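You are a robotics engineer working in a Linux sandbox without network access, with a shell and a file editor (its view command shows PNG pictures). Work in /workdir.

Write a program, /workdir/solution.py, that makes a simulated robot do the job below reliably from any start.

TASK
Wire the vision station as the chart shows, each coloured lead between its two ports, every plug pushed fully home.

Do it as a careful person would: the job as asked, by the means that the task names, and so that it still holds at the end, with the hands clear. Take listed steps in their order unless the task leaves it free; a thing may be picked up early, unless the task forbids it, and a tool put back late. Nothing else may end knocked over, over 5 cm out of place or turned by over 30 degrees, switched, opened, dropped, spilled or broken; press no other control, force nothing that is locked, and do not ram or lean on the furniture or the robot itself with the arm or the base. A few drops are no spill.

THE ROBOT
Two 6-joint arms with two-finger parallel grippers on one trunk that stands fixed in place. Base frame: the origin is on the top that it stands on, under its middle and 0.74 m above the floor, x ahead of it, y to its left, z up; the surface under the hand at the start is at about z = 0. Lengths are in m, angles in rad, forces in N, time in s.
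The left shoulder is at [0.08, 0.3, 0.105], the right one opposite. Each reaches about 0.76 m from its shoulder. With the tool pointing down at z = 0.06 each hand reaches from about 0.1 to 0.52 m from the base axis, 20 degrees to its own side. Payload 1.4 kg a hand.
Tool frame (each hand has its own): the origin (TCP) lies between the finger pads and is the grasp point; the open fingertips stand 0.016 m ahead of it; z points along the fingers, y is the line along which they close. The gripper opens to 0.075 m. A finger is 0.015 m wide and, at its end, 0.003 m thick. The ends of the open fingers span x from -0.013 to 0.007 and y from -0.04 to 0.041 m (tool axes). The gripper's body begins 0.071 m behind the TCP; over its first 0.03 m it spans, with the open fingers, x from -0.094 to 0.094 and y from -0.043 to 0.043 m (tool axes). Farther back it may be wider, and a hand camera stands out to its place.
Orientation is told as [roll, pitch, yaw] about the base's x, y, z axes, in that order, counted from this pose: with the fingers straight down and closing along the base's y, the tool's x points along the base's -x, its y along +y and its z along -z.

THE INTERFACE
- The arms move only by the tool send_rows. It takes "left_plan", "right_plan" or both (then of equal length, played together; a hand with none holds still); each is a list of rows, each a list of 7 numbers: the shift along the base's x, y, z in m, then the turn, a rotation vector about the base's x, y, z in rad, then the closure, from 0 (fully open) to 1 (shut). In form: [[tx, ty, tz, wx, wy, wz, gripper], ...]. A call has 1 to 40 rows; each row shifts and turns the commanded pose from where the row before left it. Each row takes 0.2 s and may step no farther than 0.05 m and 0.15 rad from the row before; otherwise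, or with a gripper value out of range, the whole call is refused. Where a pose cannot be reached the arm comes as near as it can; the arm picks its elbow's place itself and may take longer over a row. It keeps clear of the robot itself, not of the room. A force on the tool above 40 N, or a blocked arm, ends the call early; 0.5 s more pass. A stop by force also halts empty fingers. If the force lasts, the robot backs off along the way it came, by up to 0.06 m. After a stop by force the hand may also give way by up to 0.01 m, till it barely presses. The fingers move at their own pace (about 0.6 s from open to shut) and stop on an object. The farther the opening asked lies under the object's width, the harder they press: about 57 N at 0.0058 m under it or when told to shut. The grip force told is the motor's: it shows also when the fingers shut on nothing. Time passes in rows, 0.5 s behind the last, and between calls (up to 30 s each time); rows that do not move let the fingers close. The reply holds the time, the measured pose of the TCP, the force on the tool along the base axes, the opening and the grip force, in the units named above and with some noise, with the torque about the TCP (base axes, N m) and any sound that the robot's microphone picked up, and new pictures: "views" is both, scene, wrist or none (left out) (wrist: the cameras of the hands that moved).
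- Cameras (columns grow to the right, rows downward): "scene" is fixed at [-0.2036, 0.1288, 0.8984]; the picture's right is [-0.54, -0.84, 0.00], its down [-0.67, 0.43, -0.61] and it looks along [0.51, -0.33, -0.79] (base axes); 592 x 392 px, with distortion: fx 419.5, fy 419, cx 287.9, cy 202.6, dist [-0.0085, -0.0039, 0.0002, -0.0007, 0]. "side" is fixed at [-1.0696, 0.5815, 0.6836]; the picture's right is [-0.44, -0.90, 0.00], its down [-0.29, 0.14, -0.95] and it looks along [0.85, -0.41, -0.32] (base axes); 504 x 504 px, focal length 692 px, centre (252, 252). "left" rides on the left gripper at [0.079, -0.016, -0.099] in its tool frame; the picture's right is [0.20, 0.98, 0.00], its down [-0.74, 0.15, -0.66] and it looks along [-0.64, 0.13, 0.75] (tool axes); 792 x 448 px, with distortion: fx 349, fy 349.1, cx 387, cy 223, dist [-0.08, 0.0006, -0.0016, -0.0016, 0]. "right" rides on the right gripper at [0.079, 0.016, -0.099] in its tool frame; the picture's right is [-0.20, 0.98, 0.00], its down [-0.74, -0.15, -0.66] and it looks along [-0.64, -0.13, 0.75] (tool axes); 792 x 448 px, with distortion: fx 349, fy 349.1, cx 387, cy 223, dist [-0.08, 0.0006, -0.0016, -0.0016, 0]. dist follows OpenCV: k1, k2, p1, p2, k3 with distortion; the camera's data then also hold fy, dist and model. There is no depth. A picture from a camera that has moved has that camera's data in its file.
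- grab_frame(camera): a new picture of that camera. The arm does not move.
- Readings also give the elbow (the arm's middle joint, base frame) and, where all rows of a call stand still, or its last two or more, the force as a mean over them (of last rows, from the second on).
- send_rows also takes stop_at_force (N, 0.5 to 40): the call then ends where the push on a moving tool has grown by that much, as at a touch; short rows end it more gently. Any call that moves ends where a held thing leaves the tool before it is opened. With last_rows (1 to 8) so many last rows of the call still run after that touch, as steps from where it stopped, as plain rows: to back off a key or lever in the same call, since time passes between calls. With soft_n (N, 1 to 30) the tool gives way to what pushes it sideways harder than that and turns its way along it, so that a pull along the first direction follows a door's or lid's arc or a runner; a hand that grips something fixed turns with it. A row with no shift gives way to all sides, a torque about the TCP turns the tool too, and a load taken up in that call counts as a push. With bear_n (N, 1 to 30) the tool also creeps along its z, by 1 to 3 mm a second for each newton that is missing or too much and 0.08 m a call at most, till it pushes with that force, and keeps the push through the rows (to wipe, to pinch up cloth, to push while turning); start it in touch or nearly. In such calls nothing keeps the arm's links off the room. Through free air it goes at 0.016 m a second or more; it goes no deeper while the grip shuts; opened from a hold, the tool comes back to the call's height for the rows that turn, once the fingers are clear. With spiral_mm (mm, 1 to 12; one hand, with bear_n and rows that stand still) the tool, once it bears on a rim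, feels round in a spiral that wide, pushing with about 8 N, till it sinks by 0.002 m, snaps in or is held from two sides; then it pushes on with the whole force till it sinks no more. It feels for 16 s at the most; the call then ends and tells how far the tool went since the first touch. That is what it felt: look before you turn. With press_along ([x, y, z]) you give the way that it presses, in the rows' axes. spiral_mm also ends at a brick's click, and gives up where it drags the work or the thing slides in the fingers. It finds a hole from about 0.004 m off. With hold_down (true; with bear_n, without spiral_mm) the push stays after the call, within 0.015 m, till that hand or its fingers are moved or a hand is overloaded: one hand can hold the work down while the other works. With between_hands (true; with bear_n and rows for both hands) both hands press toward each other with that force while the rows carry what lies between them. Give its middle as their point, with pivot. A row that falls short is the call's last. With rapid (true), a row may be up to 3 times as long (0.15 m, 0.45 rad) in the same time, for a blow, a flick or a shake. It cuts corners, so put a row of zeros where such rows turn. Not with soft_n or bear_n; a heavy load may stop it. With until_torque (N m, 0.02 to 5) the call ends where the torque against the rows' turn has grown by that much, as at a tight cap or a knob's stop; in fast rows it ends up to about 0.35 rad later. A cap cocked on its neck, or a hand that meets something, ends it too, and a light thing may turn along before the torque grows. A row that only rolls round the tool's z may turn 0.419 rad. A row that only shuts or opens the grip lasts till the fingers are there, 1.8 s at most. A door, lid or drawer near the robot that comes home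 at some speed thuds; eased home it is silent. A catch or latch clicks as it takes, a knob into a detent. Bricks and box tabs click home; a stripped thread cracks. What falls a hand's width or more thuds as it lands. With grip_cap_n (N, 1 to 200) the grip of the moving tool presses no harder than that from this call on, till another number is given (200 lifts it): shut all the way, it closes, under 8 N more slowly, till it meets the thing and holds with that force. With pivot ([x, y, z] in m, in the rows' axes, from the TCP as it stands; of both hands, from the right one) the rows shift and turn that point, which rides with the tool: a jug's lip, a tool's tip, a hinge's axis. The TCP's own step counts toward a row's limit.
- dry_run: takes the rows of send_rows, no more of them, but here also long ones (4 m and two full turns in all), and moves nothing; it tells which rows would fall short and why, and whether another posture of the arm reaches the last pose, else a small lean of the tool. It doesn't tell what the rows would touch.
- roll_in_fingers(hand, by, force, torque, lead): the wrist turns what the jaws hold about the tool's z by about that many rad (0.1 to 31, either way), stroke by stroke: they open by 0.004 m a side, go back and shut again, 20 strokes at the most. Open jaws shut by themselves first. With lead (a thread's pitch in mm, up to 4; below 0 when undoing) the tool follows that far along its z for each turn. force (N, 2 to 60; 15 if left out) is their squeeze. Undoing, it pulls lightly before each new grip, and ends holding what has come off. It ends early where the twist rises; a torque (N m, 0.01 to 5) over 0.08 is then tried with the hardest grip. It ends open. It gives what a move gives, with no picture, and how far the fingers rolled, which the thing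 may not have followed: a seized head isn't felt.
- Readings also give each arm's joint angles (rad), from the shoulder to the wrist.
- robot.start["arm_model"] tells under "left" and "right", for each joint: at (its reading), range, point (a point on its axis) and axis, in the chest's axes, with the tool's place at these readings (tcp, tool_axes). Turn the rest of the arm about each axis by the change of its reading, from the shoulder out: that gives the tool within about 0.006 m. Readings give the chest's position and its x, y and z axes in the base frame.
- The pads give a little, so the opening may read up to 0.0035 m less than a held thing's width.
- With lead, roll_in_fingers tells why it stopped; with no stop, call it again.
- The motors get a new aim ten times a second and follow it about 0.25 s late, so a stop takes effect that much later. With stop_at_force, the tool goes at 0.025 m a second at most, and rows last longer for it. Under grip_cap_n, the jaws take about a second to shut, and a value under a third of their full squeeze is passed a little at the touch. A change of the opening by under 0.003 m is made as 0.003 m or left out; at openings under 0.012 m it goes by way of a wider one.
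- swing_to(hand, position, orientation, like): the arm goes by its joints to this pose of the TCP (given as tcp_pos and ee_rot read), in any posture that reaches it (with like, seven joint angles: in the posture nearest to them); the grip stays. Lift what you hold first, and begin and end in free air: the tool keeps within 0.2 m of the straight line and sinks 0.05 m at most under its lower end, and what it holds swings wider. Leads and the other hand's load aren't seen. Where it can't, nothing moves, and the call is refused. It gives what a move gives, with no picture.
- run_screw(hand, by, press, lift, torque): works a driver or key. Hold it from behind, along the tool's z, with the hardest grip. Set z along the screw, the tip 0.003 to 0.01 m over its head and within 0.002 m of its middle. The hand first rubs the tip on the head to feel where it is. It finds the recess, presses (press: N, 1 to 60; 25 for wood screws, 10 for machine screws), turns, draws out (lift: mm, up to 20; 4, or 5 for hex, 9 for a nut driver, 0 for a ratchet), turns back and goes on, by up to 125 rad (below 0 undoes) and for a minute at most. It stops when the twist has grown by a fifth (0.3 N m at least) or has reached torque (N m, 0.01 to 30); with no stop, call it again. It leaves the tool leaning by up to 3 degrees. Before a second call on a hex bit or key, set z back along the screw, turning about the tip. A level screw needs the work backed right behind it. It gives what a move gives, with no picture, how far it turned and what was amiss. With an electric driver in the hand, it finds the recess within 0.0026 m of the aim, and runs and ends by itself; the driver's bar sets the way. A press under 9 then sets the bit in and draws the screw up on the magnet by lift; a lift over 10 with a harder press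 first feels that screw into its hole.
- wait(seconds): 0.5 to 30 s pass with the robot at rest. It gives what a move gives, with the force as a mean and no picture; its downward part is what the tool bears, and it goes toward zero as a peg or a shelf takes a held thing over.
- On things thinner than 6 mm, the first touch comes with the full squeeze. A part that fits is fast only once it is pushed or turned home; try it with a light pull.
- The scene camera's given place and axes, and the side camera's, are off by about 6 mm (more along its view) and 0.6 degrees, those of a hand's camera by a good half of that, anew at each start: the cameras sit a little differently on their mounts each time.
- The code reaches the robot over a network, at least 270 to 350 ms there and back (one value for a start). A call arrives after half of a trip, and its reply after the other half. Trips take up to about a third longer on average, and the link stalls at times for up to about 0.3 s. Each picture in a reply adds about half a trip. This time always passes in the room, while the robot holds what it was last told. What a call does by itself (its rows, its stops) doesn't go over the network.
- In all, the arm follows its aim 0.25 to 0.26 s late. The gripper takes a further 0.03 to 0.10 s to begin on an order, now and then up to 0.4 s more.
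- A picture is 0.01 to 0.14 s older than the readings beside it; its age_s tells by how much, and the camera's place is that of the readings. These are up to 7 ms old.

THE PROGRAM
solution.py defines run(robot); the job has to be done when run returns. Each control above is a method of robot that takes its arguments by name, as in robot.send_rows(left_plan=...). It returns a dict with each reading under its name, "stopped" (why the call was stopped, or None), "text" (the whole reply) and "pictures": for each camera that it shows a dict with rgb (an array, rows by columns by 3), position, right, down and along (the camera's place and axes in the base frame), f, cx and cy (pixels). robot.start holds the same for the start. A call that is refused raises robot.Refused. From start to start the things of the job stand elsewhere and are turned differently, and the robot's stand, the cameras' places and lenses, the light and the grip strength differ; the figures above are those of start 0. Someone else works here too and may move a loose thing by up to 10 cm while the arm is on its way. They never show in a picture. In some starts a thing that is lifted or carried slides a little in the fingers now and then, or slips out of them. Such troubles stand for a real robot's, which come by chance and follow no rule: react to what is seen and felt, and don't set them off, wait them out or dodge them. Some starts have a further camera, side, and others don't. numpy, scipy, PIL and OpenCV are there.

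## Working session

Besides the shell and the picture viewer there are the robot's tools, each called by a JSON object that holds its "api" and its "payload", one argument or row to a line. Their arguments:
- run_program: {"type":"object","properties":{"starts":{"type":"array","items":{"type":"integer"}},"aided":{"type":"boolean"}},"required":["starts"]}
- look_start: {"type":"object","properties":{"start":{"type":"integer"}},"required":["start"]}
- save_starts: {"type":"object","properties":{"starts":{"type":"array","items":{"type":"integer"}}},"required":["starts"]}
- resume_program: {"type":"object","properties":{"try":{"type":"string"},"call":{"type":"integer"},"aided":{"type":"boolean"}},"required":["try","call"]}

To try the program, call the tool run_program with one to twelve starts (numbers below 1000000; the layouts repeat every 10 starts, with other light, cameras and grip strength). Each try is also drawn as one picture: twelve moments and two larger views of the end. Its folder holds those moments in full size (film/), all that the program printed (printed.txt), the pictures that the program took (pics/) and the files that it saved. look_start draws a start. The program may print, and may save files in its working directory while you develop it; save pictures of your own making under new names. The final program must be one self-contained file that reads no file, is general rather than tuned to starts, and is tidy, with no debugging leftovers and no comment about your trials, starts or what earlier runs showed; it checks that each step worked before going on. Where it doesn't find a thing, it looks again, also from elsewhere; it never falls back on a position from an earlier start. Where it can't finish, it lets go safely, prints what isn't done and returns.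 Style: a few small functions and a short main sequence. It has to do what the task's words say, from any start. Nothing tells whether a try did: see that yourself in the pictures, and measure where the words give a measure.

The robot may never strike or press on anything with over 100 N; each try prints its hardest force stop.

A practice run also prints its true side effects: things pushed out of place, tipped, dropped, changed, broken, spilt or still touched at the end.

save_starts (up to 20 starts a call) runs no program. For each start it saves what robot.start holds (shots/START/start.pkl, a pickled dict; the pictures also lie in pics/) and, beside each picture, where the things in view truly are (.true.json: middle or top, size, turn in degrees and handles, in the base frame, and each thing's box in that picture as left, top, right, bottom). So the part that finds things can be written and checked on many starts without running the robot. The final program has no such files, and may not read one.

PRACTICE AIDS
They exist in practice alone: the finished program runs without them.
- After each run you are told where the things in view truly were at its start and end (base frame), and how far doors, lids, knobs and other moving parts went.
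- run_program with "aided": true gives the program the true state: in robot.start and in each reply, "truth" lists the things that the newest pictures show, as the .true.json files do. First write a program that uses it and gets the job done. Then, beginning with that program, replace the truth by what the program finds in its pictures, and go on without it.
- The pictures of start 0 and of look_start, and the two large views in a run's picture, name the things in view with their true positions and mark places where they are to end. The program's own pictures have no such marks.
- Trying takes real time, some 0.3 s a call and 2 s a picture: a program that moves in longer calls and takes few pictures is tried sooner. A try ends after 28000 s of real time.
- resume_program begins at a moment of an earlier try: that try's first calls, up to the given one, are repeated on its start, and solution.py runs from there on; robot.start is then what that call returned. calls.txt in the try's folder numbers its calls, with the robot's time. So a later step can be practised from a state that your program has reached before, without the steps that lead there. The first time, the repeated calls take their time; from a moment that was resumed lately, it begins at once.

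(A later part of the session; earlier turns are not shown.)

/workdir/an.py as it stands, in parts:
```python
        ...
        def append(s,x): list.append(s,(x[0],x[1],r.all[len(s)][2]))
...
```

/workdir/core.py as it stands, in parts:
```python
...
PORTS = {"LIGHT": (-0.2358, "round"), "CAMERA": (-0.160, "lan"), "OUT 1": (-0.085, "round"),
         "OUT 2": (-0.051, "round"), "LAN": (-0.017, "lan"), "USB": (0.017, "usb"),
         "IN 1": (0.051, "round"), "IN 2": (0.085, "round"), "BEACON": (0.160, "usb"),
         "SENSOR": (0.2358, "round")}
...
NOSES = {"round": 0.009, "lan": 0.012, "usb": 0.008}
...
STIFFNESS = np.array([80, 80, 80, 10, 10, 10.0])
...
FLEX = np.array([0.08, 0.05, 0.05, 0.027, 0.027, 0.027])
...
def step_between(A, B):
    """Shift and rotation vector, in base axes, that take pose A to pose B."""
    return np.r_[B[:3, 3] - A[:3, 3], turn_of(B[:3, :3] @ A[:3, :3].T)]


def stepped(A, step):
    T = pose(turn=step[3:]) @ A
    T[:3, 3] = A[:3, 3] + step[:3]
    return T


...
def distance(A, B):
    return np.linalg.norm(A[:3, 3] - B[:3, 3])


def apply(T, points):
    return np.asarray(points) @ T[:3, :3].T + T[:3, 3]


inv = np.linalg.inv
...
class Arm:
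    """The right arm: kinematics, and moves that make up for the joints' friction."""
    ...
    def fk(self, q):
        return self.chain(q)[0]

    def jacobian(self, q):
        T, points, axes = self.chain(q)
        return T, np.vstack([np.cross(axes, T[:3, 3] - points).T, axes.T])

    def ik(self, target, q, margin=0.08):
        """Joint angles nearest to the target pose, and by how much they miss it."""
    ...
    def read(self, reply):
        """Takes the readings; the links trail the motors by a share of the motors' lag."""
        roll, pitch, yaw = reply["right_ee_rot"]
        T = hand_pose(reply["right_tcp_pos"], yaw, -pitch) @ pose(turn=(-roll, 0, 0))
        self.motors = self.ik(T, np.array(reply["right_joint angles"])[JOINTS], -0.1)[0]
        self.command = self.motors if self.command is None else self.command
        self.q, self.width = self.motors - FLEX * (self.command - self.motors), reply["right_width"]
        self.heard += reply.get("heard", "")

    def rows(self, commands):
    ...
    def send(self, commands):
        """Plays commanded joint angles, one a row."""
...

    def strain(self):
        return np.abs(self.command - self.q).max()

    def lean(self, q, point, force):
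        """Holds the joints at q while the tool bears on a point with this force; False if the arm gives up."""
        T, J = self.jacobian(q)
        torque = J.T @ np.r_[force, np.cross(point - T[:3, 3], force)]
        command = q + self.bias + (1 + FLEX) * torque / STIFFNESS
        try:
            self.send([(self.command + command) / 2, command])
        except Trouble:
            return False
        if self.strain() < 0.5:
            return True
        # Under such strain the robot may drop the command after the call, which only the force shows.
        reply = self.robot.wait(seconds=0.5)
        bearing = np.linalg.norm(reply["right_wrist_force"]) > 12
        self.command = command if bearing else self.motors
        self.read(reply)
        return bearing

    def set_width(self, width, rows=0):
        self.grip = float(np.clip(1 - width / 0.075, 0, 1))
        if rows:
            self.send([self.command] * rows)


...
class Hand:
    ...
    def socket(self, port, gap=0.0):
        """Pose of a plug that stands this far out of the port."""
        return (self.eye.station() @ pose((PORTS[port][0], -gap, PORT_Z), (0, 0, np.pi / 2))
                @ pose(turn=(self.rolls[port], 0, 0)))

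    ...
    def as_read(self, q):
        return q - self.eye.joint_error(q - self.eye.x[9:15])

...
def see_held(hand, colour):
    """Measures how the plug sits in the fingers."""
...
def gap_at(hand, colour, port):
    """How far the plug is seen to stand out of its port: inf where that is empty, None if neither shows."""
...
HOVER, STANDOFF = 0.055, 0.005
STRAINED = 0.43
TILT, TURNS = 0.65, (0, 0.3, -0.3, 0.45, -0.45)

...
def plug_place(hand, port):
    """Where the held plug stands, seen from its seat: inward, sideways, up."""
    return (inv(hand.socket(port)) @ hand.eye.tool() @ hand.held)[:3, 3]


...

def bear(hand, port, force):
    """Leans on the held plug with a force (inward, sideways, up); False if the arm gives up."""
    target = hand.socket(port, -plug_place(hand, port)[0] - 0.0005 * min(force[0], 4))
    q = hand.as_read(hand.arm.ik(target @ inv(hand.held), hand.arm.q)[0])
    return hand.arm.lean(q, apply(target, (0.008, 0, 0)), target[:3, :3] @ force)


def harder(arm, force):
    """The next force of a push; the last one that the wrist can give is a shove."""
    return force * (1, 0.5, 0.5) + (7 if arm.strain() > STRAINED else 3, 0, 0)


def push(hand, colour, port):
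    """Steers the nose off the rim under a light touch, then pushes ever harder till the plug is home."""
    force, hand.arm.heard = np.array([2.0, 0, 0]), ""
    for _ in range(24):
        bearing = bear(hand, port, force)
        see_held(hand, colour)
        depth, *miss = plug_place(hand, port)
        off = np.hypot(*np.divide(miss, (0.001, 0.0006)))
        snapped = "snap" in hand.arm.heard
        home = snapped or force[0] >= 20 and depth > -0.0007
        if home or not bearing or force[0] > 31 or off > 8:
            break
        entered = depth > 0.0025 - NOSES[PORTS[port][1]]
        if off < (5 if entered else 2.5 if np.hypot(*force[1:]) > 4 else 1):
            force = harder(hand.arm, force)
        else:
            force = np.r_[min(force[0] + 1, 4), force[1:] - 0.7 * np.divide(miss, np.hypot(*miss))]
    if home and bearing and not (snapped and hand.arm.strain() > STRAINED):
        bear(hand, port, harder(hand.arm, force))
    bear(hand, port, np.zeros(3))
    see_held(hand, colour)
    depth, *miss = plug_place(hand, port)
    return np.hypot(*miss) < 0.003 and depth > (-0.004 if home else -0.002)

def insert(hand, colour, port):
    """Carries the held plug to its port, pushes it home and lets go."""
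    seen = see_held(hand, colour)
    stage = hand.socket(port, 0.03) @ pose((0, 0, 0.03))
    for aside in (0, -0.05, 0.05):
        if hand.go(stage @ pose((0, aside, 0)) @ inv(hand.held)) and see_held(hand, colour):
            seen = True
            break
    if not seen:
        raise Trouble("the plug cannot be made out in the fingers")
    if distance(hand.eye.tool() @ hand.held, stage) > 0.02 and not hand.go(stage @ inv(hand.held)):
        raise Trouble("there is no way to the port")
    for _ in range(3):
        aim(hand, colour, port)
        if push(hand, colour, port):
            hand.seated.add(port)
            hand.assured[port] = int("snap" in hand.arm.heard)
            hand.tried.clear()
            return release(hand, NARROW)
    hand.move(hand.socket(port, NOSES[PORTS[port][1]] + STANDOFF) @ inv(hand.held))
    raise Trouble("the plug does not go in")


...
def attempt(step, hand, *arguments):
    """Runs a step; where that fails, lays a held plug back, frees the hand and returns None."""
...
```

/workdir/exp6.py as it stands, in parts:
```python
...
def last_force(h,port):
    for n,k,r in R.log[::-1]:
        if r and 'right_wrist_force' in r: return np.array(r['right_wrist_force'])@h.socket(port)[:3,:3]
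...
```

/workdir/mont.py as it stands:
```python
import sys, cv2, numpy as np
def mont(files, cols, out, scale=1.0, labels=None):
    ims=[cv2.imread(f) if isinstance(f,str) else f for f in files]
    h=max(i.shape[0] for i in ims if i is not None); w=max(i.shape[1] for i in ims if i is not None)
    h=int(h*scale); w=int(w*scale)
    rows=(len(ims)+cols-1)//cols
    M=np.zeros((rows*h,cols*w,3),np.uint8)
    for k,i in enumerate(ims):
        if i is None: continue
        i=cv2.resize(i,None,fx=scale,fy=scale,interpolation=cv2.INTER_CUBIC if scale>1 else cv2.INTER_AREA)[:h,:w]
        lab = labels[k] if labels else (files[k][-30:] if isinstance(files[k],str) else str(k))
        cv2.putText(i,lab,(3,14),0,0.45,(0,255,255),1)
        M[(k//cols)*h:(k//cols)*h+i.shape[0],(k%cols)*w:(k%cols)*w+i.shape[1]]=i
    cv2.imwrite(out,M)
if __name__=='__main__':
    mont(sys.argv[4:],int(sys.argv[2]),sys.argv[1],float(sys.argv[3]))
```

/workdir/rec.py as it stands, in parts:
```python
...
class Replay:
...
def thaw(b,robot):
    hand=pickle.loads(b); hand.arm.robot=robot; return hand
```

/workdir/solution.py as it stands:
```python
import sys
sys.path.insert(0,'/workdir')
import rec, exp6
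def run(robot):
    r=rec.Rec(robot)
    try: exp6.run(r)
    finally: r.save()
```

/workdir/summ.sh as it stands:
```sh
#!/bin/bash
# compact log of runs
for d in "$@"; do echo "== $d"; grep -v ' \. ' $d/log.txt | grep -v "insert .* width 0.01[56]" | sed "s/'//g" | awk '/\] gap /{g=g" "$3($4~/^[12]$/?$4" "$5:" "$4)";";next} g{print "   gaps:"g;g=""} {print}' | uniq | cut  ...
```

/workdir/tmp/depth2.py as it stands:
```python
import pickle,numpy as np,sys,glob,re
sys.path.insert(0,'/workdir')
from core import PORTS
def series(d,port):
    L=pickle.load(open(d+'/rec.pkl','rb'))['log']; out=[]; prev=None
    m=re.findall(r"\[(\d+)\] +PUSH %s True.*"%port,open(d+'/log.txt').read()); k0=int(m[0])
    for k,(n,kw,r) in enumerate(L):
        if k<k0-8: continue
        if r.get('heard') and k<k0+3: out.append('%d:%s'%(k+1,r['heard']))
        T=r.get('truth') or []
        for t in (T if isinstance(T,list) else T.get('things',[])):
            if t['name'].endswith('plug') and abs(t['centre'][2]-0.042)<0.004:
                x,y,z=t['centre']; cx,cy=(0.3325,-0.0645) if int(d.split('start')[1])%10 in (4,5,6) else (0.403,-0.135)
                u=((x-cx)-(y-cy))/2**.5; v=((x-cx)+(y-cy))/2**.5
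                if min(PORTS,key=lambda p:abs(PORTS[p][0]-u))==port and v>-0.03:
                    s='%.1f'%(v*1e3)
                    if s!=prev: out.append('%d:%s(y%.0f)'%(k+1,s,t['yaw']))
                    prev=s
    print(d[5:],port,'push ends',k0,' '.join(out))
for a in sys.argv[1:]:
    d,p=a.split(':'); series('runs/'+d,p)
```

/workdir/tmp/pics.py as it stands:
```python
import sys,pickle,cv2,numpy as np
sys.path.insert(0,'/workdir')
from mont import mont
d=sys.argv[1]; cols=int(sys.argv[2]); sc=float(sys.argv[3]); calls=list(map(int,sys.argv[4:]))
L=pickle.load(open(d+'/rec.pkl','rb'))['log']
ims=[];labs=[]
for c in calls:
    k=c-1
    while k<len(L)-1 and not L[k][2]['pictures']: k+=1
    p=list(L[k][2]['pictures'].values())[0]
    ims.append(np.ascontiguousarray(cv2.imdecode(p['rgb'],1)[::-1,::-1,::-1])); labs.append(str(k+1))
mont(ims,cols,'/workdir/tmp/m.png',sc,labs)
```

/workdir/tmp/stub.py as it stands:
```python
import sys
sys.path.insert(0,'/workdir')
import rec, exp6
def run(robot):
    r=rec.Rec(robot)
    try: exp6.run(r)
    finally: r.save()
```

View /workdir/tmp/m.png

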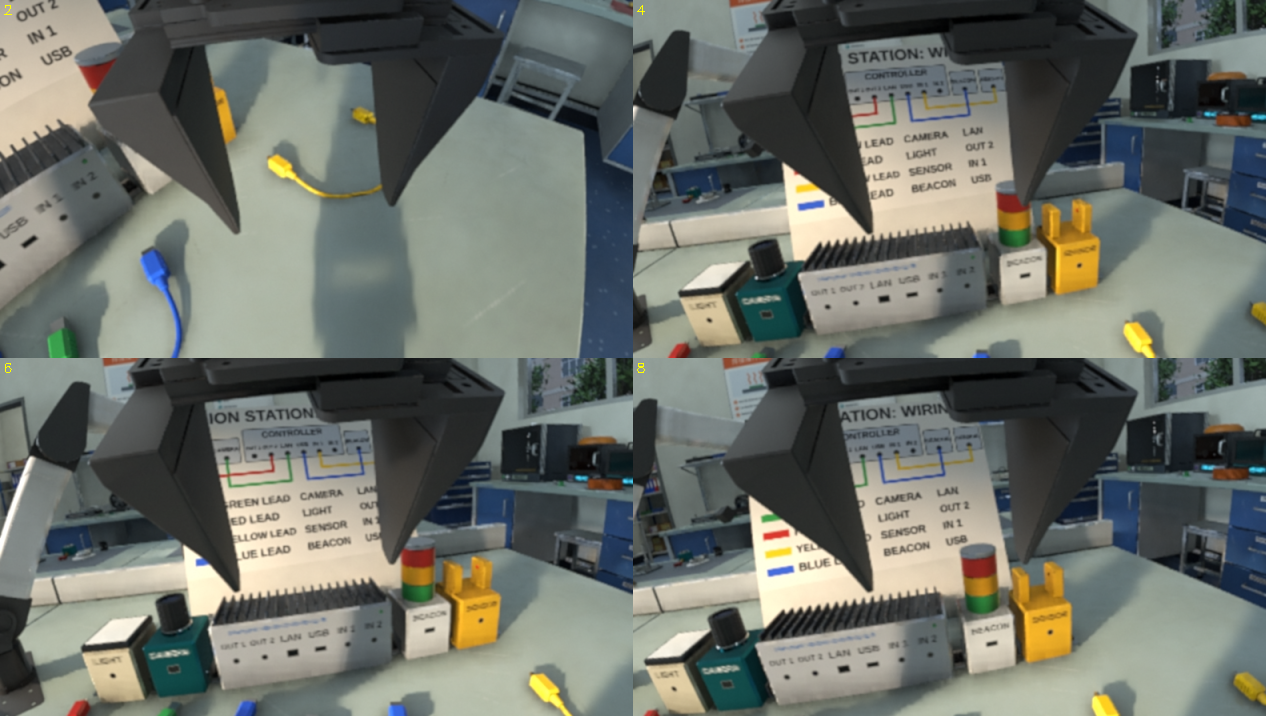

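{"api": "save_starts", "payload": {
  "starts": [24,29,1030,1031,1032,1033,1034,1035,1036,1037,1038,1039,1040,1041,1042,1043,1044,1045,1046,1047]
}}

```text
shots/24: start.pkl, pics/000_scene.true.json, pics/000_right.true.json, pics/000_left.true.json, pics/000_side.true.json
shots/29: start.pkl, pics/000_scene.true.json, pics/000_right.true.json, pics/000_left.true.json, pics/000_side.true.json
shots/1030: start.pkl, pics/000_scene.true.json, pics/000_right.true.json, pics/000_left.true.json, pics/000_side.true.json
shots/1031: start.pkl, pics/000_scene.true.json, pics/000_right.true.json, pics/000_left.true.json, pics/000_side.true.json
shots/1032: start.pkl, pics/000_scene.true.json, pics/000_right.true.json, pics/000_left.true.json, pics/000_side.true.json
shots/1033: start.pkl, pics/000_scene.true.json, pics/000_right.true.json, pics/000_left.true.json, pics/000_side.true.json
shots/1034: start.pkl, pics/000_scene.true.json, pics/000_right.true.json, pics/000_left.true.json, pics/000_side.true.json
shots/1035: start.pkl, pics/000_scene.true.json, pics/000_right.true.json, pics/000_left.true.json, pics/000_side.true.json
shots/1036: start.pkl, pics/000_scene.true.json, pics/000_right.true.json, pics/000_left.true.json, pics/000_side.true.json
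shots/1037: start.pkl, pics/000_scene.true.json, pics/000_right.true.json, pics/000_left.true.json, pics/000_side.true.json
shots/1038: start.pkl, pics/000_scene.true.json, pics/000_right.true.json, pics/000_left.true.json, pics/000_side.true.json
shots/1039: start.pkl, pics/000_scene.true.json, pics/000_right.true.json, pics/000_left.true.json, pics/000_side.true.json
shots/1040: start.pkl, pics/000_scene.true.json, pics/000_right.true.json, pics/000_left.true.json, pics/000_side.true.json
shots/1041: start.pkl, pics/000_scene.true.json, pics/000_right.true.json, pics/000_left.true.json, pics/000_side.true.json
shots/1042: start.pkl, pics/000_scene.true.json, pics/000_right.true.json, pics/000_left.true.json, pics/000_side.true.json
shots/1043: start.pkl, pics/000_scene.true.json, pics/000_right.true.json, pics/000_left.true.json, pics/000_side.true.json
shots/1044: start.pkl, pics/000_scene.true.json, pics/000_right.true.json, pics/000_left.true.json, pics/000_side.true.json
shots/1045: start.pkl, pics/000_scene.true.json, pics/000_right.true.json, pics/000_left.true.json, pics/000_side.true.json
shots/1046: start.pkl, pics/000_scene.true.json, pics/000_right.true.json, pics/000_left.true.json, pics/000_side.true.json
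shots/1047: start.pkl, pics/000_scene.true.json, pics/000_right.true.json, pics/000_left.true.json, pics/000_side.true.json
```

```bash
cd /workdir; ls shots | tr '\n' ' '; ./summ.sh runs/031_start36 runs/031_start26
```

```text
0 1 10 1030 1031 1032 1033 1034 1035 1036 1037 1038 1039 1040 1041 1042 1043 1044 1045 1046 1047 11 12 13 14 15 16 17 18 19 2 24 29 3 4 5 6 7 8 9 == runs/031_start36
[14] roll LIGHT 0.25
[20] search green [CAMERA, LAN] (-44 -87 6 y9) (-207 -97 6 y9) 614 others 4 harm [1, 1]
[20]  > bring_plug
[26] search blue [USB, BEACON] (50 -66 6 y3) (-112 -79 6 y6) 632 others 5 harm [0, 0]
[28]  pick (50 -66 6 y3) tilt 0.75 back 22 turn -0.0
[61]   PUSH BEACON True aimed (-7.9 1.5 0.4) end (-2.1 -0.0 0.4) steps 6 light 2 Fmax 13 snap
[69] search green [CAMERA, LAN] (-208 -96 6 y12) (-10 -83 6 y-7) 587 others 4 harm [1, 1]
[69]  > bring_plug
[75] search yellow [IN 1, SENSOR] (267 -25 6 y-2) (430 -31 6 y-4) 742 others 4 harm [0, 0]
[77]  pick (267 -25 6 y-2) tilt 0.65 back 22 turn -0.0
[111]   PUSH IN 1 True aimed (-8.5 -0.5 -0.2) end (-0.7 0.1 0.4) steps 7 light 2 Fmax 18 snap
[119] search blue [USB] (-69 -82 6 y48) 758 others 4 harm [0]
[121]  pick (-69 -82 6 y48) tilt 0.65 back 22 turn -0.0
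[155]   PUSH USB True aimed (-9.2 0.0 0.7) end (-2.2 0.1 0.5) steps 7 light 2 Fmax 15 snap
[205] search green [CAMERA, LAN] (-181 -94 6 y39) (41 -33 10 y-3) 2837 others 3 harm [0, 0]
[207]  pick (-181 -94 6 y39) tilt 0.65 back 22 turn -0.0
[241]   PUSH CAMERA True aimed (-9.9 0.9 0.7) end (-0.4 0.7 0.4) steps 7 light 2 Fmax 17 snap
[249] search green [LAN] (51 -38 11 y-25) 838 others 3 harm [0]
[249]  > bring_plug
[249]  > tow
[252]   onto cable (-6.6 -8.2)
[255]   onto cable (-14.3 -16.8)
[255]   cable grip (-53 -138 13 y84)
[268] search green [LAN] (21 -118 6 y-44) 949 others 3 harm [0]
[270]  pick (21 -118 6 y-44) tilt 0.65 back 22 turn -0.0
[324]   PUSH LAN True aimed (-11.5 0.2 -1.6) end (-1.5 0.3 0.3) steps 16 light 4 Fmax 25 
[332] search red [LIGHT, OUT 2] (-308 -24 6 y12) (-469 -59 6 y14) 661 others 1 harm [0, 0]
[332]   no route (-302 -50 71 y-14)
[334]  pick (-308 -24 6 y12) tilt 0.5 back 26 turn 0.5
[378]   PUSH OUT 2 False aimed (-9.8 1.6 -1.0) end (-2.3 0.2 0.4) steps 12 light 6 Fmax 25 
[402]   PUSH OUT 2 False aimed (-1.8 1.3 0.6) end (-2.4 0.1 0.4) steps 9 light 2 Fmax 23 
[426]   PUSH OUT 2 True aimed (-2.1 0.6 0.5) end (-1.5 0.1 0.3) steps 9 light 2 Fmax 24 
[434] search red [LIGHT] (-253 -81 6 y37) 418 others 1 harm [0]
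[436]  pick (-253 -81 6 y37) tilt 0.65 back 22 turn -0.0
[472]   PUSH LIGHT True aimed (-9.6 -1.0 -0.3) end (-2.1 0.5 0.5) steps 8 light 5 Fmax 13 snap
[480] search yellow [SENSOR] (246 -70 8 y-31) 202 others 0 harm [0]
[482]  pick (246 -70 8 y-31) tilt 0.65 back 22 turn -0.0
[521]   PUSH SENSOR True aimed (-9.8 -0.7 -0.5) end (-0.8 0.2 0.4) steps 7 light 3 Fmax 17 snap
   gaps: LIGHT 1.3;
[532]  > press_again
[565]   PUSH LIGHT False aimed (-2.4 0.4 0.2) end (-3.2 0.6 0.2) steps 11 light 2 Fmax 33 
   gaps: CAMERA 0.5; OUT2 0.6;
[585]  > press_again
[616]   PUSH OUT 2 True aimed (-1.4 0.4 0.3) end (-1.2 0.7 0.6) steps 9 light 2 Fmax 28 
   gaps: LAN 0.8;
[627]  > press_again
[654]   PUSH LAN True aimed (-1.5 -0.1 0.2) end (0.5 -0.2 0.1) steps 8 light 2 Fmax 25 
   gaps: USB 0.7;
[665]  > press_again
[693]   PUSH USB True aimed (-0.3 0.1 0.3) end (-0.6 0.0 0.5) steps 8 light 2 Fmax 25 
   gaps: IN1 0.1; BEACON 0.6;
[719]   no route (276 -55 110 y46)
   gaps: SENSOR -0.4; LIGHT 1.7;
[728]  > press_again
[761]   PUSH LIGHT False aimed (-3.2 0.2 0.1) end (-3.4 0.5 0.1) steps 11 light 2 Fmax 28 
   gaps: CAMERA 0.6; OUT2 0.8;
[781]  > press_again
[812]   PUSH OUT 2 False aimed (-2.0 -0.0 0.1) end (-2.5 0.5 -0.5) steps 9 light 2 Fmax 31 
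   gaps: LAN -0.3; USB 0.2; IN1 0.2; BEACON 0.6;
[850]  > press_again
[883]   PUSH BEACON False aimed (-1.5 0.5 0.3) end (-3.6 -0.2 -3.0) steps 11 light 2 Fmax 28 
[891]   no route (276 -55 110 y46)
   gaps: SENSOR -1.0; LIGHT 2.2;
[900]  > press_again
[910] !! press_again red: something is in the way
   gaps: CAMERA 0.8;
[921]  > press_again
[957]   PUSH CAMERA False aimed (-1.4 0.8 0.2) end (-3.8 1.0 -0.1) steps 11 light 2 Fmax 33 
   gaps: OUT2 1.0; LAN -0.5; USB 0.2; IN1 0.3; BEACON 2.5;
[1004]  > press_again
[1037]   PUSH BEACON True aimed (-2.7 0.3 0.0) end (-1.7 0.4 0.5) steps 11 light 2 Fmax 29 
[1045]   no route (276 -55 110 y46)
   gaps: SENSOR None; LIGHT 2.3;
[1054]  > press_again
[1064] !! press_again red: something is in the way
   gaps: CAMERA 1.4;
[1075]  > press_again
[1111]   PUSH CAMERA False aimed (-2.5 0.5 0.3) end (-3.1 1.0 -0.4) steps 11 light 2 Fmax 33 
   gaps: OUT2 0.8; LAN -0.0; USB 0.3; IN1 0.4; BEACON 0.4;
[1164]   no route (276 -55 110 y46)
   gaps: SENSOR -0.6;
[1166] !! Not done: the red lead is not home in LIGHT.
[1166] !! Not done: the green lead is not home in CAMERA.
== runs/031_start26
[14] roll LIGHT 0.25
[20] search green [CAMERA, LAN] (-44 -87 7 y8) (-207 -97 6 y10) 522 others 4 harm [1, 1]
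[20]  > bring_plug
[26] search blue [USB, BEACON] (50 -67 6 y3) (-111 -79 6 y6) 690 others 5 harm [0, 0]
[28]  pick (50 -67 6 y3) tilt 0.75 back 22 turn -0.0
[62]   PUSH BEACON True aimed (-7.3 -0.1 0.7) end (0.4 0.1 0.2) steps 7 light 3 Fmax 14 snap
[70] search green [CAMERA, LAN] (-207 -96 6 y11) (-10 -82 6 y-6) 496 others 4 harm [1, 1]
[70]  > bring_plug
[76] search yellow [IN 1, SENSOR] (266 -27 6 y-3) (431 -32 6 y-3) 756 others 4 harm [0, 0]
[78]  pick (266 -27 6 y-3) tilt 0.65 back 22 turn -0.0
[116]   PUSH IN 1 True aimed (-7.5 0.0 -1.0) end (0.8 0.1 0.1) steps 9 light 4 Fmax 18 snap
[124] search blue [USB] (-69 -85 7 y49) 753 others 4 harm [0]
[126]  pick (-69 -85 7 y49) tilt 0.65 back 22 turn -0.0
[160]   PUSH USB True aimed (-8.9 -0.2 0.5) end (-0.1 0.1 0.2) steps 7 light 2 Fmax 17 snap
[210] search green [CAMERA, LAN] (-180 -93 6 y39) (44 -32 6 y0) 2806 others 3 harm [0, 0]
[212]  pick (-180 -93 6 y39) tilt 0.65 back 22 turn -0.0
[244]   PUSH CAMERA True aimed (-10.5 -0.3 0.2) end (1.4 -0.0 -0.1) steps 6 light 2 Fmax 16 snap
[252] search green [LAN] (53 -39 10 y-25) 896 others 3 harm [0]
[254]  pick (53 -39 10 y-25) tilt 0.68 back 26 turn -0.3
[263] !! advance green: the hand was held back
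   gaps: LAN inf;
[274] search green [LAN] (57 -38 7 y-28) 941 others 3 harm [0]
[276]  pick (57 -38 7 y-28) tilt 0.75 back 22 turn -0.0
[285]  > draw_back
[287] !! advance green: the hand was held back
   gaps: LAN inf;
[300] search green [LAN] (57 -72 7 y-41) 896 others 3 harm [0]
[302]  pick (57 -72 7 y-41) tilt 0.65 back 22 turn -0.0
[310]  > draw_back
[316] !! advance green: the plug has slid in the fingers
[317]   lay down (45 -86 17 y-39)
   gaps: LAN inf;
[331] search green [LAN] (62 -82 11 y-48) 889 others 3 harm [0]
[333]  pick (62 -82 11 y-48) tilt 0.65 back 22 turn -0.0
[340]  > draw_back
[366]   PUSH LAN True aimed (-10.4 0.6 -0.4) end (0.1 -0.4 -0.3) steps 7 light 2 Fmax 20 snap
[374] search red [LIGHT, OUT 2] (-306 -26 7 y13) (-466 -59 6 y13) 724 others 1 harm [0, 0]
[376]  pick (-306 -26 7 y13) tilt 0.5 back 26 turn 0.5
[410]   PUSH OUT 2 True aimed (-6.2 0.5 -1.1) end (3.0 -0.1 -0.5) steps 7 light 2 Fmax 17 snap
[418] search red [LIGHT] (-260 -85 6 y41) 349 others 1 harm [0]
[420]  pick (-260 -85 6 y41) tilt 0.65 back 22 turn -0.0
[464]   PUSH LIGHT True aimed (-10.5 -2.2 -3.3) end (-1.7 0.3 0.2) steps 12 light 7 Fmax 21 snap
[472] search yellow [SENSOR] (218 -80 7 y-28) 81 others 0 harm [0]
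[474]  pick (218 -80 7 y-28) tilt 0.65 back 22 turn -0.0
[519]   PUSH SENSOR True aimed (-8.8 0.3 -2.7) end (-0.5 0.7 0.2) steps 10 light 6 Fmax 14 snap
   gaps: LIGHT -0.2; CAMERA -0.3; OUT2 -0.6; LAN 0.9;
[557]  > press_again
[585]   PUSH LAN True aimed (-0.8 -0.2 -0.3) end (-0.3 -0.0 -0.0) steps 8 light 2 Fmax 19 
   gaps: USB 1.6;
[596]  > press_again
[624]   PUSH USB True aimed (-1.6 0.3 0.0) end (1.7 -0.1 0.0) steps 8 light 2 Fmax 24 
   gaps: IN1 0.8;
[635]  > press_again
[663]   PUSH IN 1 True aimed (-0.9 0.2 0.0) end (0.1 0.1 0.1) steps 8 light 2 Fmax 26 
   gaps: BEACON 0.3;
[680]   no route (276 -55 110 y46)
   gaps: SENSOR -0.2; LIGHT -0.1; CAMERA -0.3; OUT2 -0.5; LAN 0.5; USB 0.2; IN1 -0.5; BEACON 0.2;
[749]   no route (276 -55 110 y46)
   gaps: SENSOR -0.0;
[751] !! All four leads are plugged in.
```

```bash
cd /workdir; grep -n "gap \|press_again" runs/031_start36/log.txt | head -4; python tmp/pics.py runs/031_start36 2 0.8 526 529 532 1048; python tmp/depth2.py 031_start36:LIGHT 031_start36:CAMERA 031_start36:BEACON "031_start36:OUT 2" 031_start26:LAN; cat tmp/rs.py
```

```text
180:[532] gap LIGHT 1.3
181:[532]  > press_again
195:[576] gap CAMERA 0.5
196:[585] gap OUT 2 0.6
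031_start36 LIGHT push ends 472 465:-13.4(y-45) 466:-12.7(y-45) 468:snap 468:-7.8(y-45) 541:-8.5(y-45) 545:-7.8(y-45) 561:-8.5(y-45) 753:-7.8(y-45) 757:-9.2(y-45) 912:-8.5(y-44)
031_start36 CAMERA push ends 241 234:-11.3(y-45) 235:-10.6(y-45) 237:snap 237:-6.4(y-45) 253:-5.7(y-45) 284:-6.4(y-45) 938:-5.7(y-45) 949:-6.4(y-45) 953:-7.1(y-45) 1094:-5.7(y-44) 1103:-7.1(y-45)
031_start36 BEACON push ends 61 54:-13.4(y-45) 55:-12.7(y-44) 57:snap 57:-9.2(y-44) 59:-8.5(y-44) 879:-9.9(y-45) 882:-9.2(y-44) 1013:-9.9(y-45) 1017:-9.2(y-45) 1021:-8.5(y-45)
031_start36 OUT 2 push ends 426 419:-8.5(y-44)
031_start26 LAN push ends 366 359:-11.3(y-45) 360:-9.2(y-44) 361:-8.5(y-44) 362:snap 362:-7.8(y-44) 365:-7.1(y-45) 406:-7.8(y-44) 568:-7.1(y-44) 576:-5.7(y-45) 582:-7.1(y-45)
import sys; sys.path.insert(0,'/workdir')
import pickle,rec,core,numpy as np
from an import six
def resume(d,call):
    R=rec.Replay(d); R.log=[None]*call
    return rec.thaw(pickle.load(open(d+'/snaps.pkl','rb'))[call],R)
def f1(v): return '('+' '.join('%.1f'%x for x in v)+')'
```

View /workdir/tmp/m.png

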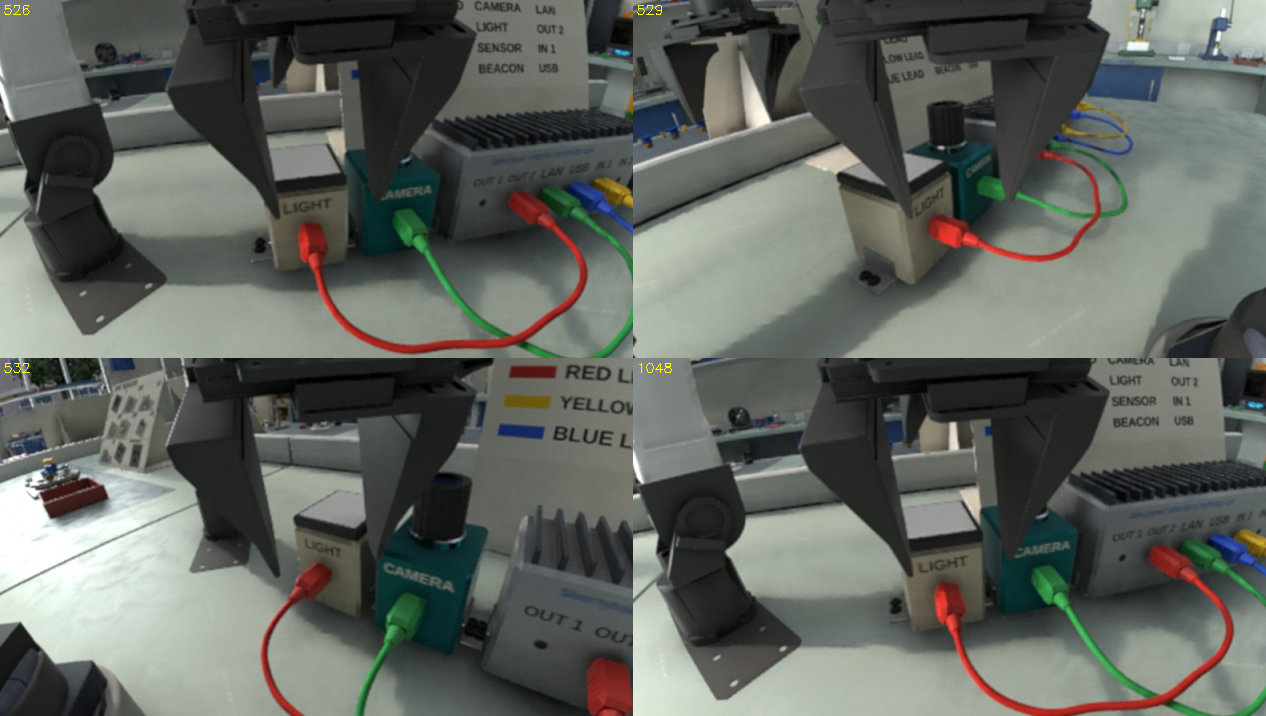

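```bash
cd /workdir; cat > tmp/blk.py <<'E'
import sys; sys.path.insert(0,'/workdir')
import pickle,glob,numpy as np,rec,core
from core import *
out=[]
for d in sys.argv[1:]:
    R=rec.Replay(d); arm=Arm(R); T=arm.fk(arm.motors); cmd=arm.motors; L=R.all; prevlag=0; prevd=0
    for k,(n,kw,r) in enumerate(L):
        if n=='send_rows':
            m0=arm.motors
            for row in kw['right_plan']: T=stepped(T,np.array(row[:6]))
            cmd=arm.ik(T,cmd,-0.1)[0]; arm.read(r); m=m0 if r['stopped'] else arm.motors
            lag=np.abs(cmd-m).max(); dist=distance(T,arm.fk(m))
            res='BLOCK '+r['stopped'][11:17] if r['stopped'] else ''
            if L[k+1:k+2] and L[k+1][0]=='wait':
                w=L[k+1][2]
                if r['stopped']: arm.read(w); cmd=arm.motors; T=arm.fk(cmd)
                elif np.linalg.norm(w['right_wrist_force'])<12: res='silent'; cmd=arm.motors; T=arm.fk(cmd)
                else: res='waited'
            if lag>0.44: out.append((lag,prevlag,dist,prevd,distance(arm.fk(m0),arm.fk(m))*1e3,np.linalg.norm(r['right_wrist_force']),res,d[-2:],k+1))
            prevlag,prevd=lag,dist
for o in sorted(out): 
    if o[0]>0.5 or o[6] not in('','waited'): print('lag %.3f prev %.2f dist %.3f prev %.3f moved %.1f F %.0f %s %s %d'%o)
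print(len(out))
E
python tmp/blk.py runs/031_start{21,22,23,25,26,27,28,36}
```

```text
lag 0.443 prev 0.39 dist 0.161 prev 0.139 moved 0.0 F 3 BLOCK row 2  36 808
lag 0.460 prev 0.40 dist 0.172 prev 0.149 moved 0.0 F 5 BLOCK row 2  36 612
lag 0.468 prev 0.40 dist 0.169 prev 0.146 moved 0.0 F 5 BLOCK row 2  26 621
lag 0.527 prev 0.43 dist 0.203 prev 0.148 moved 0.0 F 5 BLOCK row 2  26 582
lag 0.540 prev 0.43 dist 0.204 prev 0.156 moved 3.6 F 22 waited 36 1104
lag 0.542 prev 0.42 dist 0.201 prev 0.154 moved 3.8 F 21 waited 36 950
lag 0.554 prev 0.42 dist 0.176 prev 0.141 moved 0.0 F 1 BLOCK row 2  36 879
lag 0.578 prev 0.45 dist 0.219 prev 0.172 moved 0.0 F 7 BLOCK row 2  36 561
lag 0.584 prev 0.45 dist 0.215 prev 0.169 moved 0.0 F 5 BLOCK row 2  36 757
lag 0.597 prev 0.47 dist 0.200 prev 0.157 moved 0.0 F 3 BLOCK row 2  36 1033
lag 0.599 prev 0.44 dist 0.210 prev 0.155 moved 0.0 F 4 BLOCK row 2  36 398
lag 0.600 prev 0.43 dist 0.200 prev 0.145 moved 0.0 F 6 BLOCK row 2  36 374
lag 0.603 prev 0.44 dist 0.211 prev 0.156 moved 0.0 F 8 BLOCK row 2  36 422
lag 0.615 prev 0.46 dist 0.218 prev 0.166 moved 0.0 F 4 BLOCK row 2  36 321
lag 0.666 prev 0.54 dist 0.244 prev 0.204 moved 0.0 F 5 BLOCK row 2  36 1107
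lag 0.671 prev 0.54 dist 0.242 prev 0.201 moved 0.0 F 5 BLOCK row 2  36 953
lag 3.422 prev 3.42 dist 0.014 prev 0.014 moved 1.2 F 7  21 485
lag 3.423 prev 3.42 dist 0.007 prev 0.005 moved 11.1 F 1  21 483
lag 3.423 prev 3.42 dist 0.014 prev 0.007 moved 2.5 F 7  21 484
lag 3.424 prev 3.42 dist 0.005 prev 0.006 moved 0.7 F 1  21 481
lag 3.424 prev 3.43 dist 0.006 prev 0.005 moved 33.9 F 1  21 480
lag 3.428 prev 3.42 dist 0.010 prev 0.014 moved 6.4 F 2  21 486
lag 3.428 prev 0.01 dist 0.005 prev 0.003 moved 422.4 F 2  21 478
lag 3.504 prev 3.50 dist 0.005 prev 0.005 moved 0.1 F 1  21 488
lag 3.504 prev 3.43 dist 0.005 prev 0.010 moved 79.9 F 3  21 487
lag 3.511 prev 3.50 dist 0.005 prev 0.005 moved 56.1 F 1  21 489
49
```

```bash
cd /workdir; sed -i 's/if lag>0.44: out.append/if dist>0.145: out.append/; s/for o in sorted(out): /for o in sorted(out,key=lambda o:o[2]): /; s/if o\[0\]>0.5 or o\[6\] not in(.*): print/if o[2]<0.2: print/' tmp/blk.py; python tmp/blk.py runs/031_start{21,22,23,25,26,27,28,36} | sed 's/prev/p/g' | cut -c1-75 | paste - - | column -t -s$'\t'
```

```text
bash: column: command not found
```

```bash
cd /workdir; python tmp/blk.py runs/031_start{21,22,23,25,26,27,28,36} | awk '$6>0.152' | sed 's/prev/p/g' | cut -c1-75
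```

```text
lag 0.431 p 0.35 dist 0.153 p 0.127 moved 0.8 F 24  23 347
lag 0.440 p 0.37 dist 0.153 p 0.129 moved 1.7 F 21  36 153
lag 0.438 p 0.37 dist 0.153 p 0.130 moved 2.1 F 26  25 148
lag 0.423 p 0.37 dist 0.154 p 0.134 moved 0.8 F 34  36 948
lag 0.444 p 0.37 dist 0.154 p 0.128 moved 1.2 F 21  25 382
lag 0.442 p 0.37 dist 0.154 p 0.131 moved 2.3 F 22  27 60
lag 0.435 p 0.36 dist 0.154 p 0.130 moved 1.2 F 23  26 158
lag 0.432 p 0.35 dist 0.154 p 0.130 moved 0.9 F 26  23 54
lag 0.439 p 0.36 dist 0.154 p 0.130 moved 1.3 F 23  22 106
lag 0.438 p 0.37 dist 0.155 p 0.132 moved 0.9 F 23  36 396
lag 0.432 p 0.36 dist 0.156 p 0.130 moved 1.9 F 25  25 58
lag 0.425 p 0.37 dist 0.156 p 0.137 moved 0.6 F 34  36 1102
lag 0.438 p 0.39 dist 0.156 p 0.136 moved 0.9 F 30  26 661
lag 0.444 p 0.37 dist 0.156 p 0.131 moved 1.3 F 25  28 284
lag 0.446 p 0.37 dist 0.156 p 0.131 moved 1.3 F 26  21 424
lag 0.437 p 0.36 dist 0.156 p 0.133 moved 0.8 F 25  36 420
lag 0.447 p 0.37 dist 0.157 p 0.133 moved 1.4 F 20  25 241
lag 0.465 p 0.41 dist 0.157 p 0.139 moved 0.7 F 29  36 1031
lag 0.451 p 0.37 dist 0.158 p 0.133 moved 1.1 F 25  28 55
lag 0.444 p 0.36 dist 0.158 p 0.133 moved 1.6 F 21  23 104
lag 0.451 p 0.37 dist 0.159 p 0.135 moved 0.9 F 26  26 364
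lag 0.443 p 0.39 dist 0.161 p 0.139 moved 0.0 F 3 BLOCK row 2  36 808
lag 0.454 p 0.39 dist 0.161 p 0.140 moved 0.9 F 31  36 691
lag 0.463 p 0.39 dist 0.161 p 0.135 moved 1.1 F 24  26 408
lag 0.461 p 0.39 dist 0.162 p 0.140 moved 1.1 F 24  21 380
lag 0.400 p 0.35 dist 0.163 p 0.139 moved 1.2 F 24  26 462
lag 0.450 p 0.38 dist 0.163 p 0.138 moved 1.2 F 27  21 581
lag 0.443 p 0.38 dist 0.163 p 0.138 moved 1.0 F 28  23 154
lag 0.465 p 0.39 dist 0.163 p 0.139 moved 1.8 F 26  28 332
lag 0.444 p 0.38 dist 0.163 p 0.142 moved 1.3 F 29  36 652
lag 0.460 p 0.39 dist 0.163 p 0.140 moved 1.1 F 24  36 305
lag 0.464 p 0.39 dist 0.164 p 0.141 moved 1.3 F 25  27 266
lag 0.463 p 0.40 dist 0.166 p 0.144 moved 0.8 F 25  36 319
lag 0.465 p 0.39 dist 0.167 p 0.143 moved 1.4 F 26  26 114
lag 0.468 p 0.40 dist 0.169 p 0.146 moved 0.0 F 5 BLOCK row 2  26 621
lag 0.453 p 0.40 dist 0.169 p 0.149 moved 0.8 F 28  36 755
lag 0.488 p 0.41 dist 0.171 p 0.145 moved 1.1 F 26 waited 23 258
lag 0.460 p 0.40 dist 0.172 p 0.149 moved 0.0 F 5 BLOCK row 2  36 612
lag 0.451 p 0.39 dist 0.172 p 0.152 moved 0.7 F 33  36 559
lag 0.554 p 0.42 dist 0.176 p 0.141 moved 0.0 F 1 BLOCK row 2  36 879
lag 0.600 p 0.43 dist 0.200 p 0.145 moved 0.0 F 6 BLOCK row 2  36 374
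lag 0.597 p 0.47 dist 0.200 p 0.157 moved 0.0 F 3 BLOCK row 2  36 1033
```

```bash
cd /workdir; python -c "
import pickle; print(sorted(pickle.load(open('runs/031_start26/snaps.pkl','rb')))[-18:])"; cat > exp7.py <<'E'
"""dev: resume"""
import core, rec, pickle, exp6
from core import *
from exp6 import f1,P
def test(h,c,port):
    arm=h.arm
    for forces in ((2,8,14,17,20,23,26,29,32),(2,8,13,18,23,28,33),(2,8,14,17,22.5,28)):
        out=[]
        for f in forces:
            target=h.socket(port,-plug_place(h,port)[0]-0.0005*min(f,4))
            q=h.as_read(arm.ik(target@inv(h.held),arm.q)[0]); T,J=arm.jacobian(q); F=target[:3,:3]@(f,0,0)
            cmd=q+arm.bias+(1+FLEX)*(J.T@np.r_[F,np.cross(apply(target,(0.008,0,0))-T[:3,3],F)])/STIFFNESS
            step=step_between(arm.fk(arm.command),arm.fk(cmd))
            rows=[[*map(float,step),1.0]] if np.linalg.norm(step[:3])<0.05 and np.linalg.norm(step[3:])<0.15 else arm.rows([cmd])
            r=arm.robot.send_rows(right_plan=rows)
            if r['stopped']:
                out.append('%g: n%d %s'%(f,len(rows),r['stopped'][:70])); arm.command=None; arm.read(arm.robot.wait(seconds=1.5)); break
            arm.command=cmd; arm.read(r); d=distance(arm.fk(cmd),arm.fk(arm.motors))
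            w=arm.robot.wait(seconds=0.5); n=np.linalg.norm
            out.append('%g: n%d d%.3f F%.0f>%.0f'%(f,len(rows),d,n(r['right_wrist_force']),n(w['right_wrist_force'])))
            gone=f>15 and n(w['right_wrist_force'])<10
            if gone: arm.command=arm.motors
            arm.read(w)
            if gone: break
        core.bear(h,port,np.zeros(3)); core.see_held(h,c)
        print(port,' | '.join(out),'depth %.1f'%(plug_place(h,port)[0]*1e3))
def main(robot):
    h=rec.thaw(pickle.load(open('/workdir/runs/031_start26/snaps.pkl','rb'))[548],robot)
    core.push=test
    for c,p in (('green','LAN'),('green','CAMERA')):
        print('gap',core.gap_at(h,c,p))
        h.seated.discard(p); core.attempt(core.press_again,h,c,p,0.0005); h.seated.add(p)
        print('gap',core.gap_at(h,c,p))
def run(robot): exp6.run(robot,main)
E
sed 's/exp6/exp7/g' tmp/stub.py > solution.py
```

```text
[466, 482, 521, 530, 539, 548, 587, 626, 665, 674, 680, 689, 698, 707, 716, 725, 734, 743]
```

{"api": "resume_program", "payload": {
  "try": "031_start26",
  "call": 548,
  "aided": true
}}

```text
start 26: the program ran to its end; ended at 949 s after 148 calls; force stops 0; side effects: none; picture: runs/033_start26/film.png
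truly, at the start (base frame, m): green lead middle [0.129, -0.108, 0.005]; green plug middle [0.235, -0.101, 0.008], turned -36.0 degrees; green plug middle [0.115, 0.006, 0.008], turned -36.0 degrees; red lead middle [-0.012, 0.105, 0.004]; red plug middle [0.095, 0.124, 0.008], turned -33.0 degrees; red plug middle [-0.039, 0.211, 0.008], turned -33.0 degrees; yellow lead middle [0.493, -0.385, 0.004]; yellow plug middle [0.493, -0.276, 0.008], turned -47.0 degrees; yellow plug middle [0.602, -0.392, 0.008], turned -47.0 degrees; blue lead middle [0.204, -0.158, 0.004]; blue plug middle [0.193, -0.05, 0.008], turned -40.0 degrees; blue plug middle [0.314, -0.154, 0.008], turned -42.0 degrees; wiring chart middle [0.547, 0.082, 0.191], turned -46.0 degrees
truly, at the end (base frame, m): green lead middle [0.209, -0.062, 0.032]; green plug middle [0.315, -0.057, 0.042], turned -45.0 degrees; green plug middle [0.214, 0.044, 0.042], turned -46.0 degrees; red lead middle [0.176, -0.016, 0.035]; red plug middle [0.29, -0.033, 0.042], turned -46.0 degrees; red plug middle [0.16, 0.097, 0.042], turned -45.0 degrees; yellow lead middle [0.38, -0.219, 0.03]; yellow plug middle [0.362, -0.107, 0.042], turned -42.0 degrees; yellow plug middle [0.493, -0.236, 0.042], turned -45.0 degrees; blue lead middle [0.334, -0.182, 0.025]; blue plug middle [0.337, -0.081, 0.041], turned -48.0 degrees; blue plug middle [0.439, -0.183, 0.042], turned -45.0 degrees; wiring chart middle [0.547, 0.082, 0.191], turned -46.0 degrees
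['gap 0.0005935597610219334'] troubles 9 cpu 4
```

```bash
cd /workdir; grep '!!' runs/033_start26/log.txt | cut -c1-260; python - <<'E'
import pickle,numpy as np
L=pickle.load(open('runs/033_start26/rec.pkl','rb'))['log']; prev={}
o=[]
for k,(n,kw,r) in enumerate(L):
    for t in r.get('truth') or []:
        if t['name']=='green plug':
            x,y,z=t['centre']; v=round(((x-.3325)+(y+.0645))/2**.5*1e3,1); p='LAN' if x>.27 else 'CAM'
            if prev.get(p)!=v: o.append('%d:%s %.1f'%(k+1,p,v))
            prev[p]=v
print(*o,sep='; ')
E
```

```text
[9] !! gap 0.0009513990865763952
[35] !! LAN 2: n1 d0.020 F6>5 | 8: n2 d0.064 F12>9 | 14: n2 d0.106 F17>17 | 17: n1 d0.129 F23>21 | 20: n1 d0.150 F26>25 | 23: n1 d0.172 F27>25 | 26: n1 stopped in row 1 (right hand): the arm was blocked; the commanded pose depth 0.4
[49] !! LAN 2: n1 d0.020 F4>2 | 8: n2 d0.064 F10>10 | 13: n1 d0.100 F18>17 | 18: n1 d0.137 F27>23 | 23: n1 d0.172 F33>30 | 28: n1 stopped in row 1 (right hand): the arm was blocked; the commanded pose depth -0.3
[61] !! LAN 2: n1 d0.020 F5>3 | 8: n2 d0.064 F14>12 | 14: n2 d0.106 F19>19 | 17: n1 d0.129 F23>20 | 22.5: n1 d0.169 F31>2 depth 0.1
[72] !! gap 6.939648954832715e-05
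[81] !! gap -0.00024275423135381816
[109] !! CAMERA 2: n1 d0.015 F4>5 | 8: n2 d0.056 F12>10 | 14: n2 d0.095 F14>15 | 17: n1 d0.115 F20>19 | 20: n1 d0.135 F23>20 | 23: n1 d0.154 F26>23 | 26: n1 d0.174 F28>25 | 29: n1 stopped in row 1 (right hand): the arm was blocked; the commanded pose depth -1.
[123] !! CAMERA 2: n1 d0.015 F3>2 | 8: n2 d0.055 F13>8 | 13: n1 d0.088 F19>15 | 18: n1 d0.121 F22>19 | 23: n1 d0.154 F26>25 | 28: n1 stopped in row 1 (right hand): the arm was blocked; the commanded pose depth -0.8
[137] !! CAMERA 2: n1 d0.014 F3>2 | 8: n2 d0.055 F12>8 | 14: n2 d0.094 F18>15 | 17: n1 d0.115 F20>18 | 22.5: n1 d0.151 F26>22 | 28: n1 stopped in row 1 (right hand): the arm was blocked; the commanded pose depth -0.6
[148] !! gap 0.0005935597610219334
1:LAN -7.8; 1:CAM -5.7; 18:LAN -7.1; 24:LAN -5.7; 32:LAN -7.1; 40:LAN -6.4; 42:LAN -5.7; 44:CAM -6.4; 46:LAN -7.8; 54:LAN -6.4; 56:LAN -5.7; 59:LAN -7.1; 90:CAM -5.7; 106:CAM -7.1; 114:CAM -5.7; 120:CAM -7.1; 128:CAM -6.4; 130:CAM -5.7; 134:CAM -7.1
```

```bash
cd /workdir; python - <<'E'
s=open('core.py').read()
def rep(a,b):
    global s
    assert s.count(a)==1,(s.count(a),a)
    s=s.replace(a,b)
a=s.index("    def strain(self)"); b=s.index("    def set_width(")
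s=s[:a]+'''    def lean(self, q, point, force):
        """Holds the joints at q while the tool bears on a point with this force.

        The wrist's share is capped, for the robot lets go with a jerk when a command leads it too far.
        """
        T, J = self.jacobian(q)
        torque = J.T @ np.r_[force, np.cross(point - T[:3, 3], force)]
        lead = (1 + FLEX) * torque / STIFFNESS
        for _ in range(8):
            lead[3:] *= min(1, 0.148 / distance(self.fk(q + self.bias + lead), self.fk(self.motors)))
        self.send([q + self.bias + lead])

'''+s[b:]
rep('''reply["right_width"]
''','''reply["right_width"]
        self.force = np.linalg.norm(reply["right_wrist_force"])
''')
a=s.index("def bear(hand"); b=s.index("def insert(hand")
s=s[:a]+'''def bear(hand, port, force):
    """Leans on the held plug with a force (inward, sideways, up); False if the arm calls a stop."""
    target = hand.socket(port, -plug_place(hand, port)[0] - 0.0005 * min(force[0], 4))
    q = hand.as_read(hand.arm.ik(target @ inv(hand.held), hand.arm.q)[0])
    with contextlib.suppress(Trouble):
        hand.arm.lean(q, apply(target, (0.008, 0, 0)), target[:3, :3] @ force)
        return True
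    return False


def push(hand, colour, port):
    """Steers the nose off the rim under a light touch, then pushes ever harder till the plug is home."""
    force, hand.arm.heard = np.array([2.0, 0, 0]), ""
    for _ in range(26):
        last = "snap" in hand.arm.heard or force[0] > 27 or hand.arm.force > 31
        if not bear(hand, port, force) or last:
            break
        see_held(hand, colour)
        depth, *miss = plug_place(hand, port)
        off = np.hypot(*np.divide(miss, (0.001, 0.0006)))
        entered = depth > 0.0025 - NOSES[PORTS[port][1]]
        if off < (5 if entered else 2.5 if np.hypot(*force[1:]) > 4 else 1):
            force = force * (1, 0.5, 0.5) + (3, 0, 0)
        elif off < 8:
            force = np.r_[min(force[0] + 1, 4), force[1:] - 0.7 * np.divide(miss, np.hypot(*miss))]
        else:
            break
    bear(hand, port, np.zeros(3))
    see_held(hand, colour)
    depth, *miss = plug_place(hand, port)
    return np.hypot(*miss) < 0.003 and depth > (-0.004 if last else -0.002)


'''+s[b:]
rep("STRAINED = 0.43\n","")
open('core.py','w').write(s)
E
cat > exp7.py <<'E'
"""dev: resume"""
import core, rec, pickle, exp6
from core import *
from exp6 import f1,P
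def test(h,c,port):
    arm=h.arm
    for forces in ((2,8,14,17,20,23,26,29,32),(2,8,14,17,20,23,26,29)):
        out=[]
        for f in forces:
            if arm.force>34: break
            ok=core.bear(h,port,np.array([f,0,0.]))
            F=exp6.last_force(h,port); arm.robot.grab_frame(camera='right') if f>25 else 0
            if f>15: out.append('%g: %s d%.3f F%.0f,%.0f'%(f,'' if ok else 'STOP',distance(arm.fk(arm.command),arm.fk(arm.motors)),F[0],F[2]))
            if not ok: break
        core.bear(h,port,np.zeros(3)); core.see_held(h,c)
        print(port,' | '.join(out),'depth %.1f'%(plug_place(h,port)[0]*1e3))
def main(robot):
    h=rec.thaw(pickle.load(open('/workdir/runs/031_start26/snaps.pkl','rb'))[548],robot)
    core.push=test
    for c,p in (('green','LAN'),('green','CAMERA'),('blue','USB'),('red','OUT 2'),('red','LIGHT'),('yellow','IN 1')):
        h.seated.discard(p); core.attempt(core.press_again,h,c,p,0.0005); h.seated.add(p)
        print('gap',core.gap_at(h,c,p))
def run(robot): exp6.run(robot,main)
E
```

```text
(no output)
```

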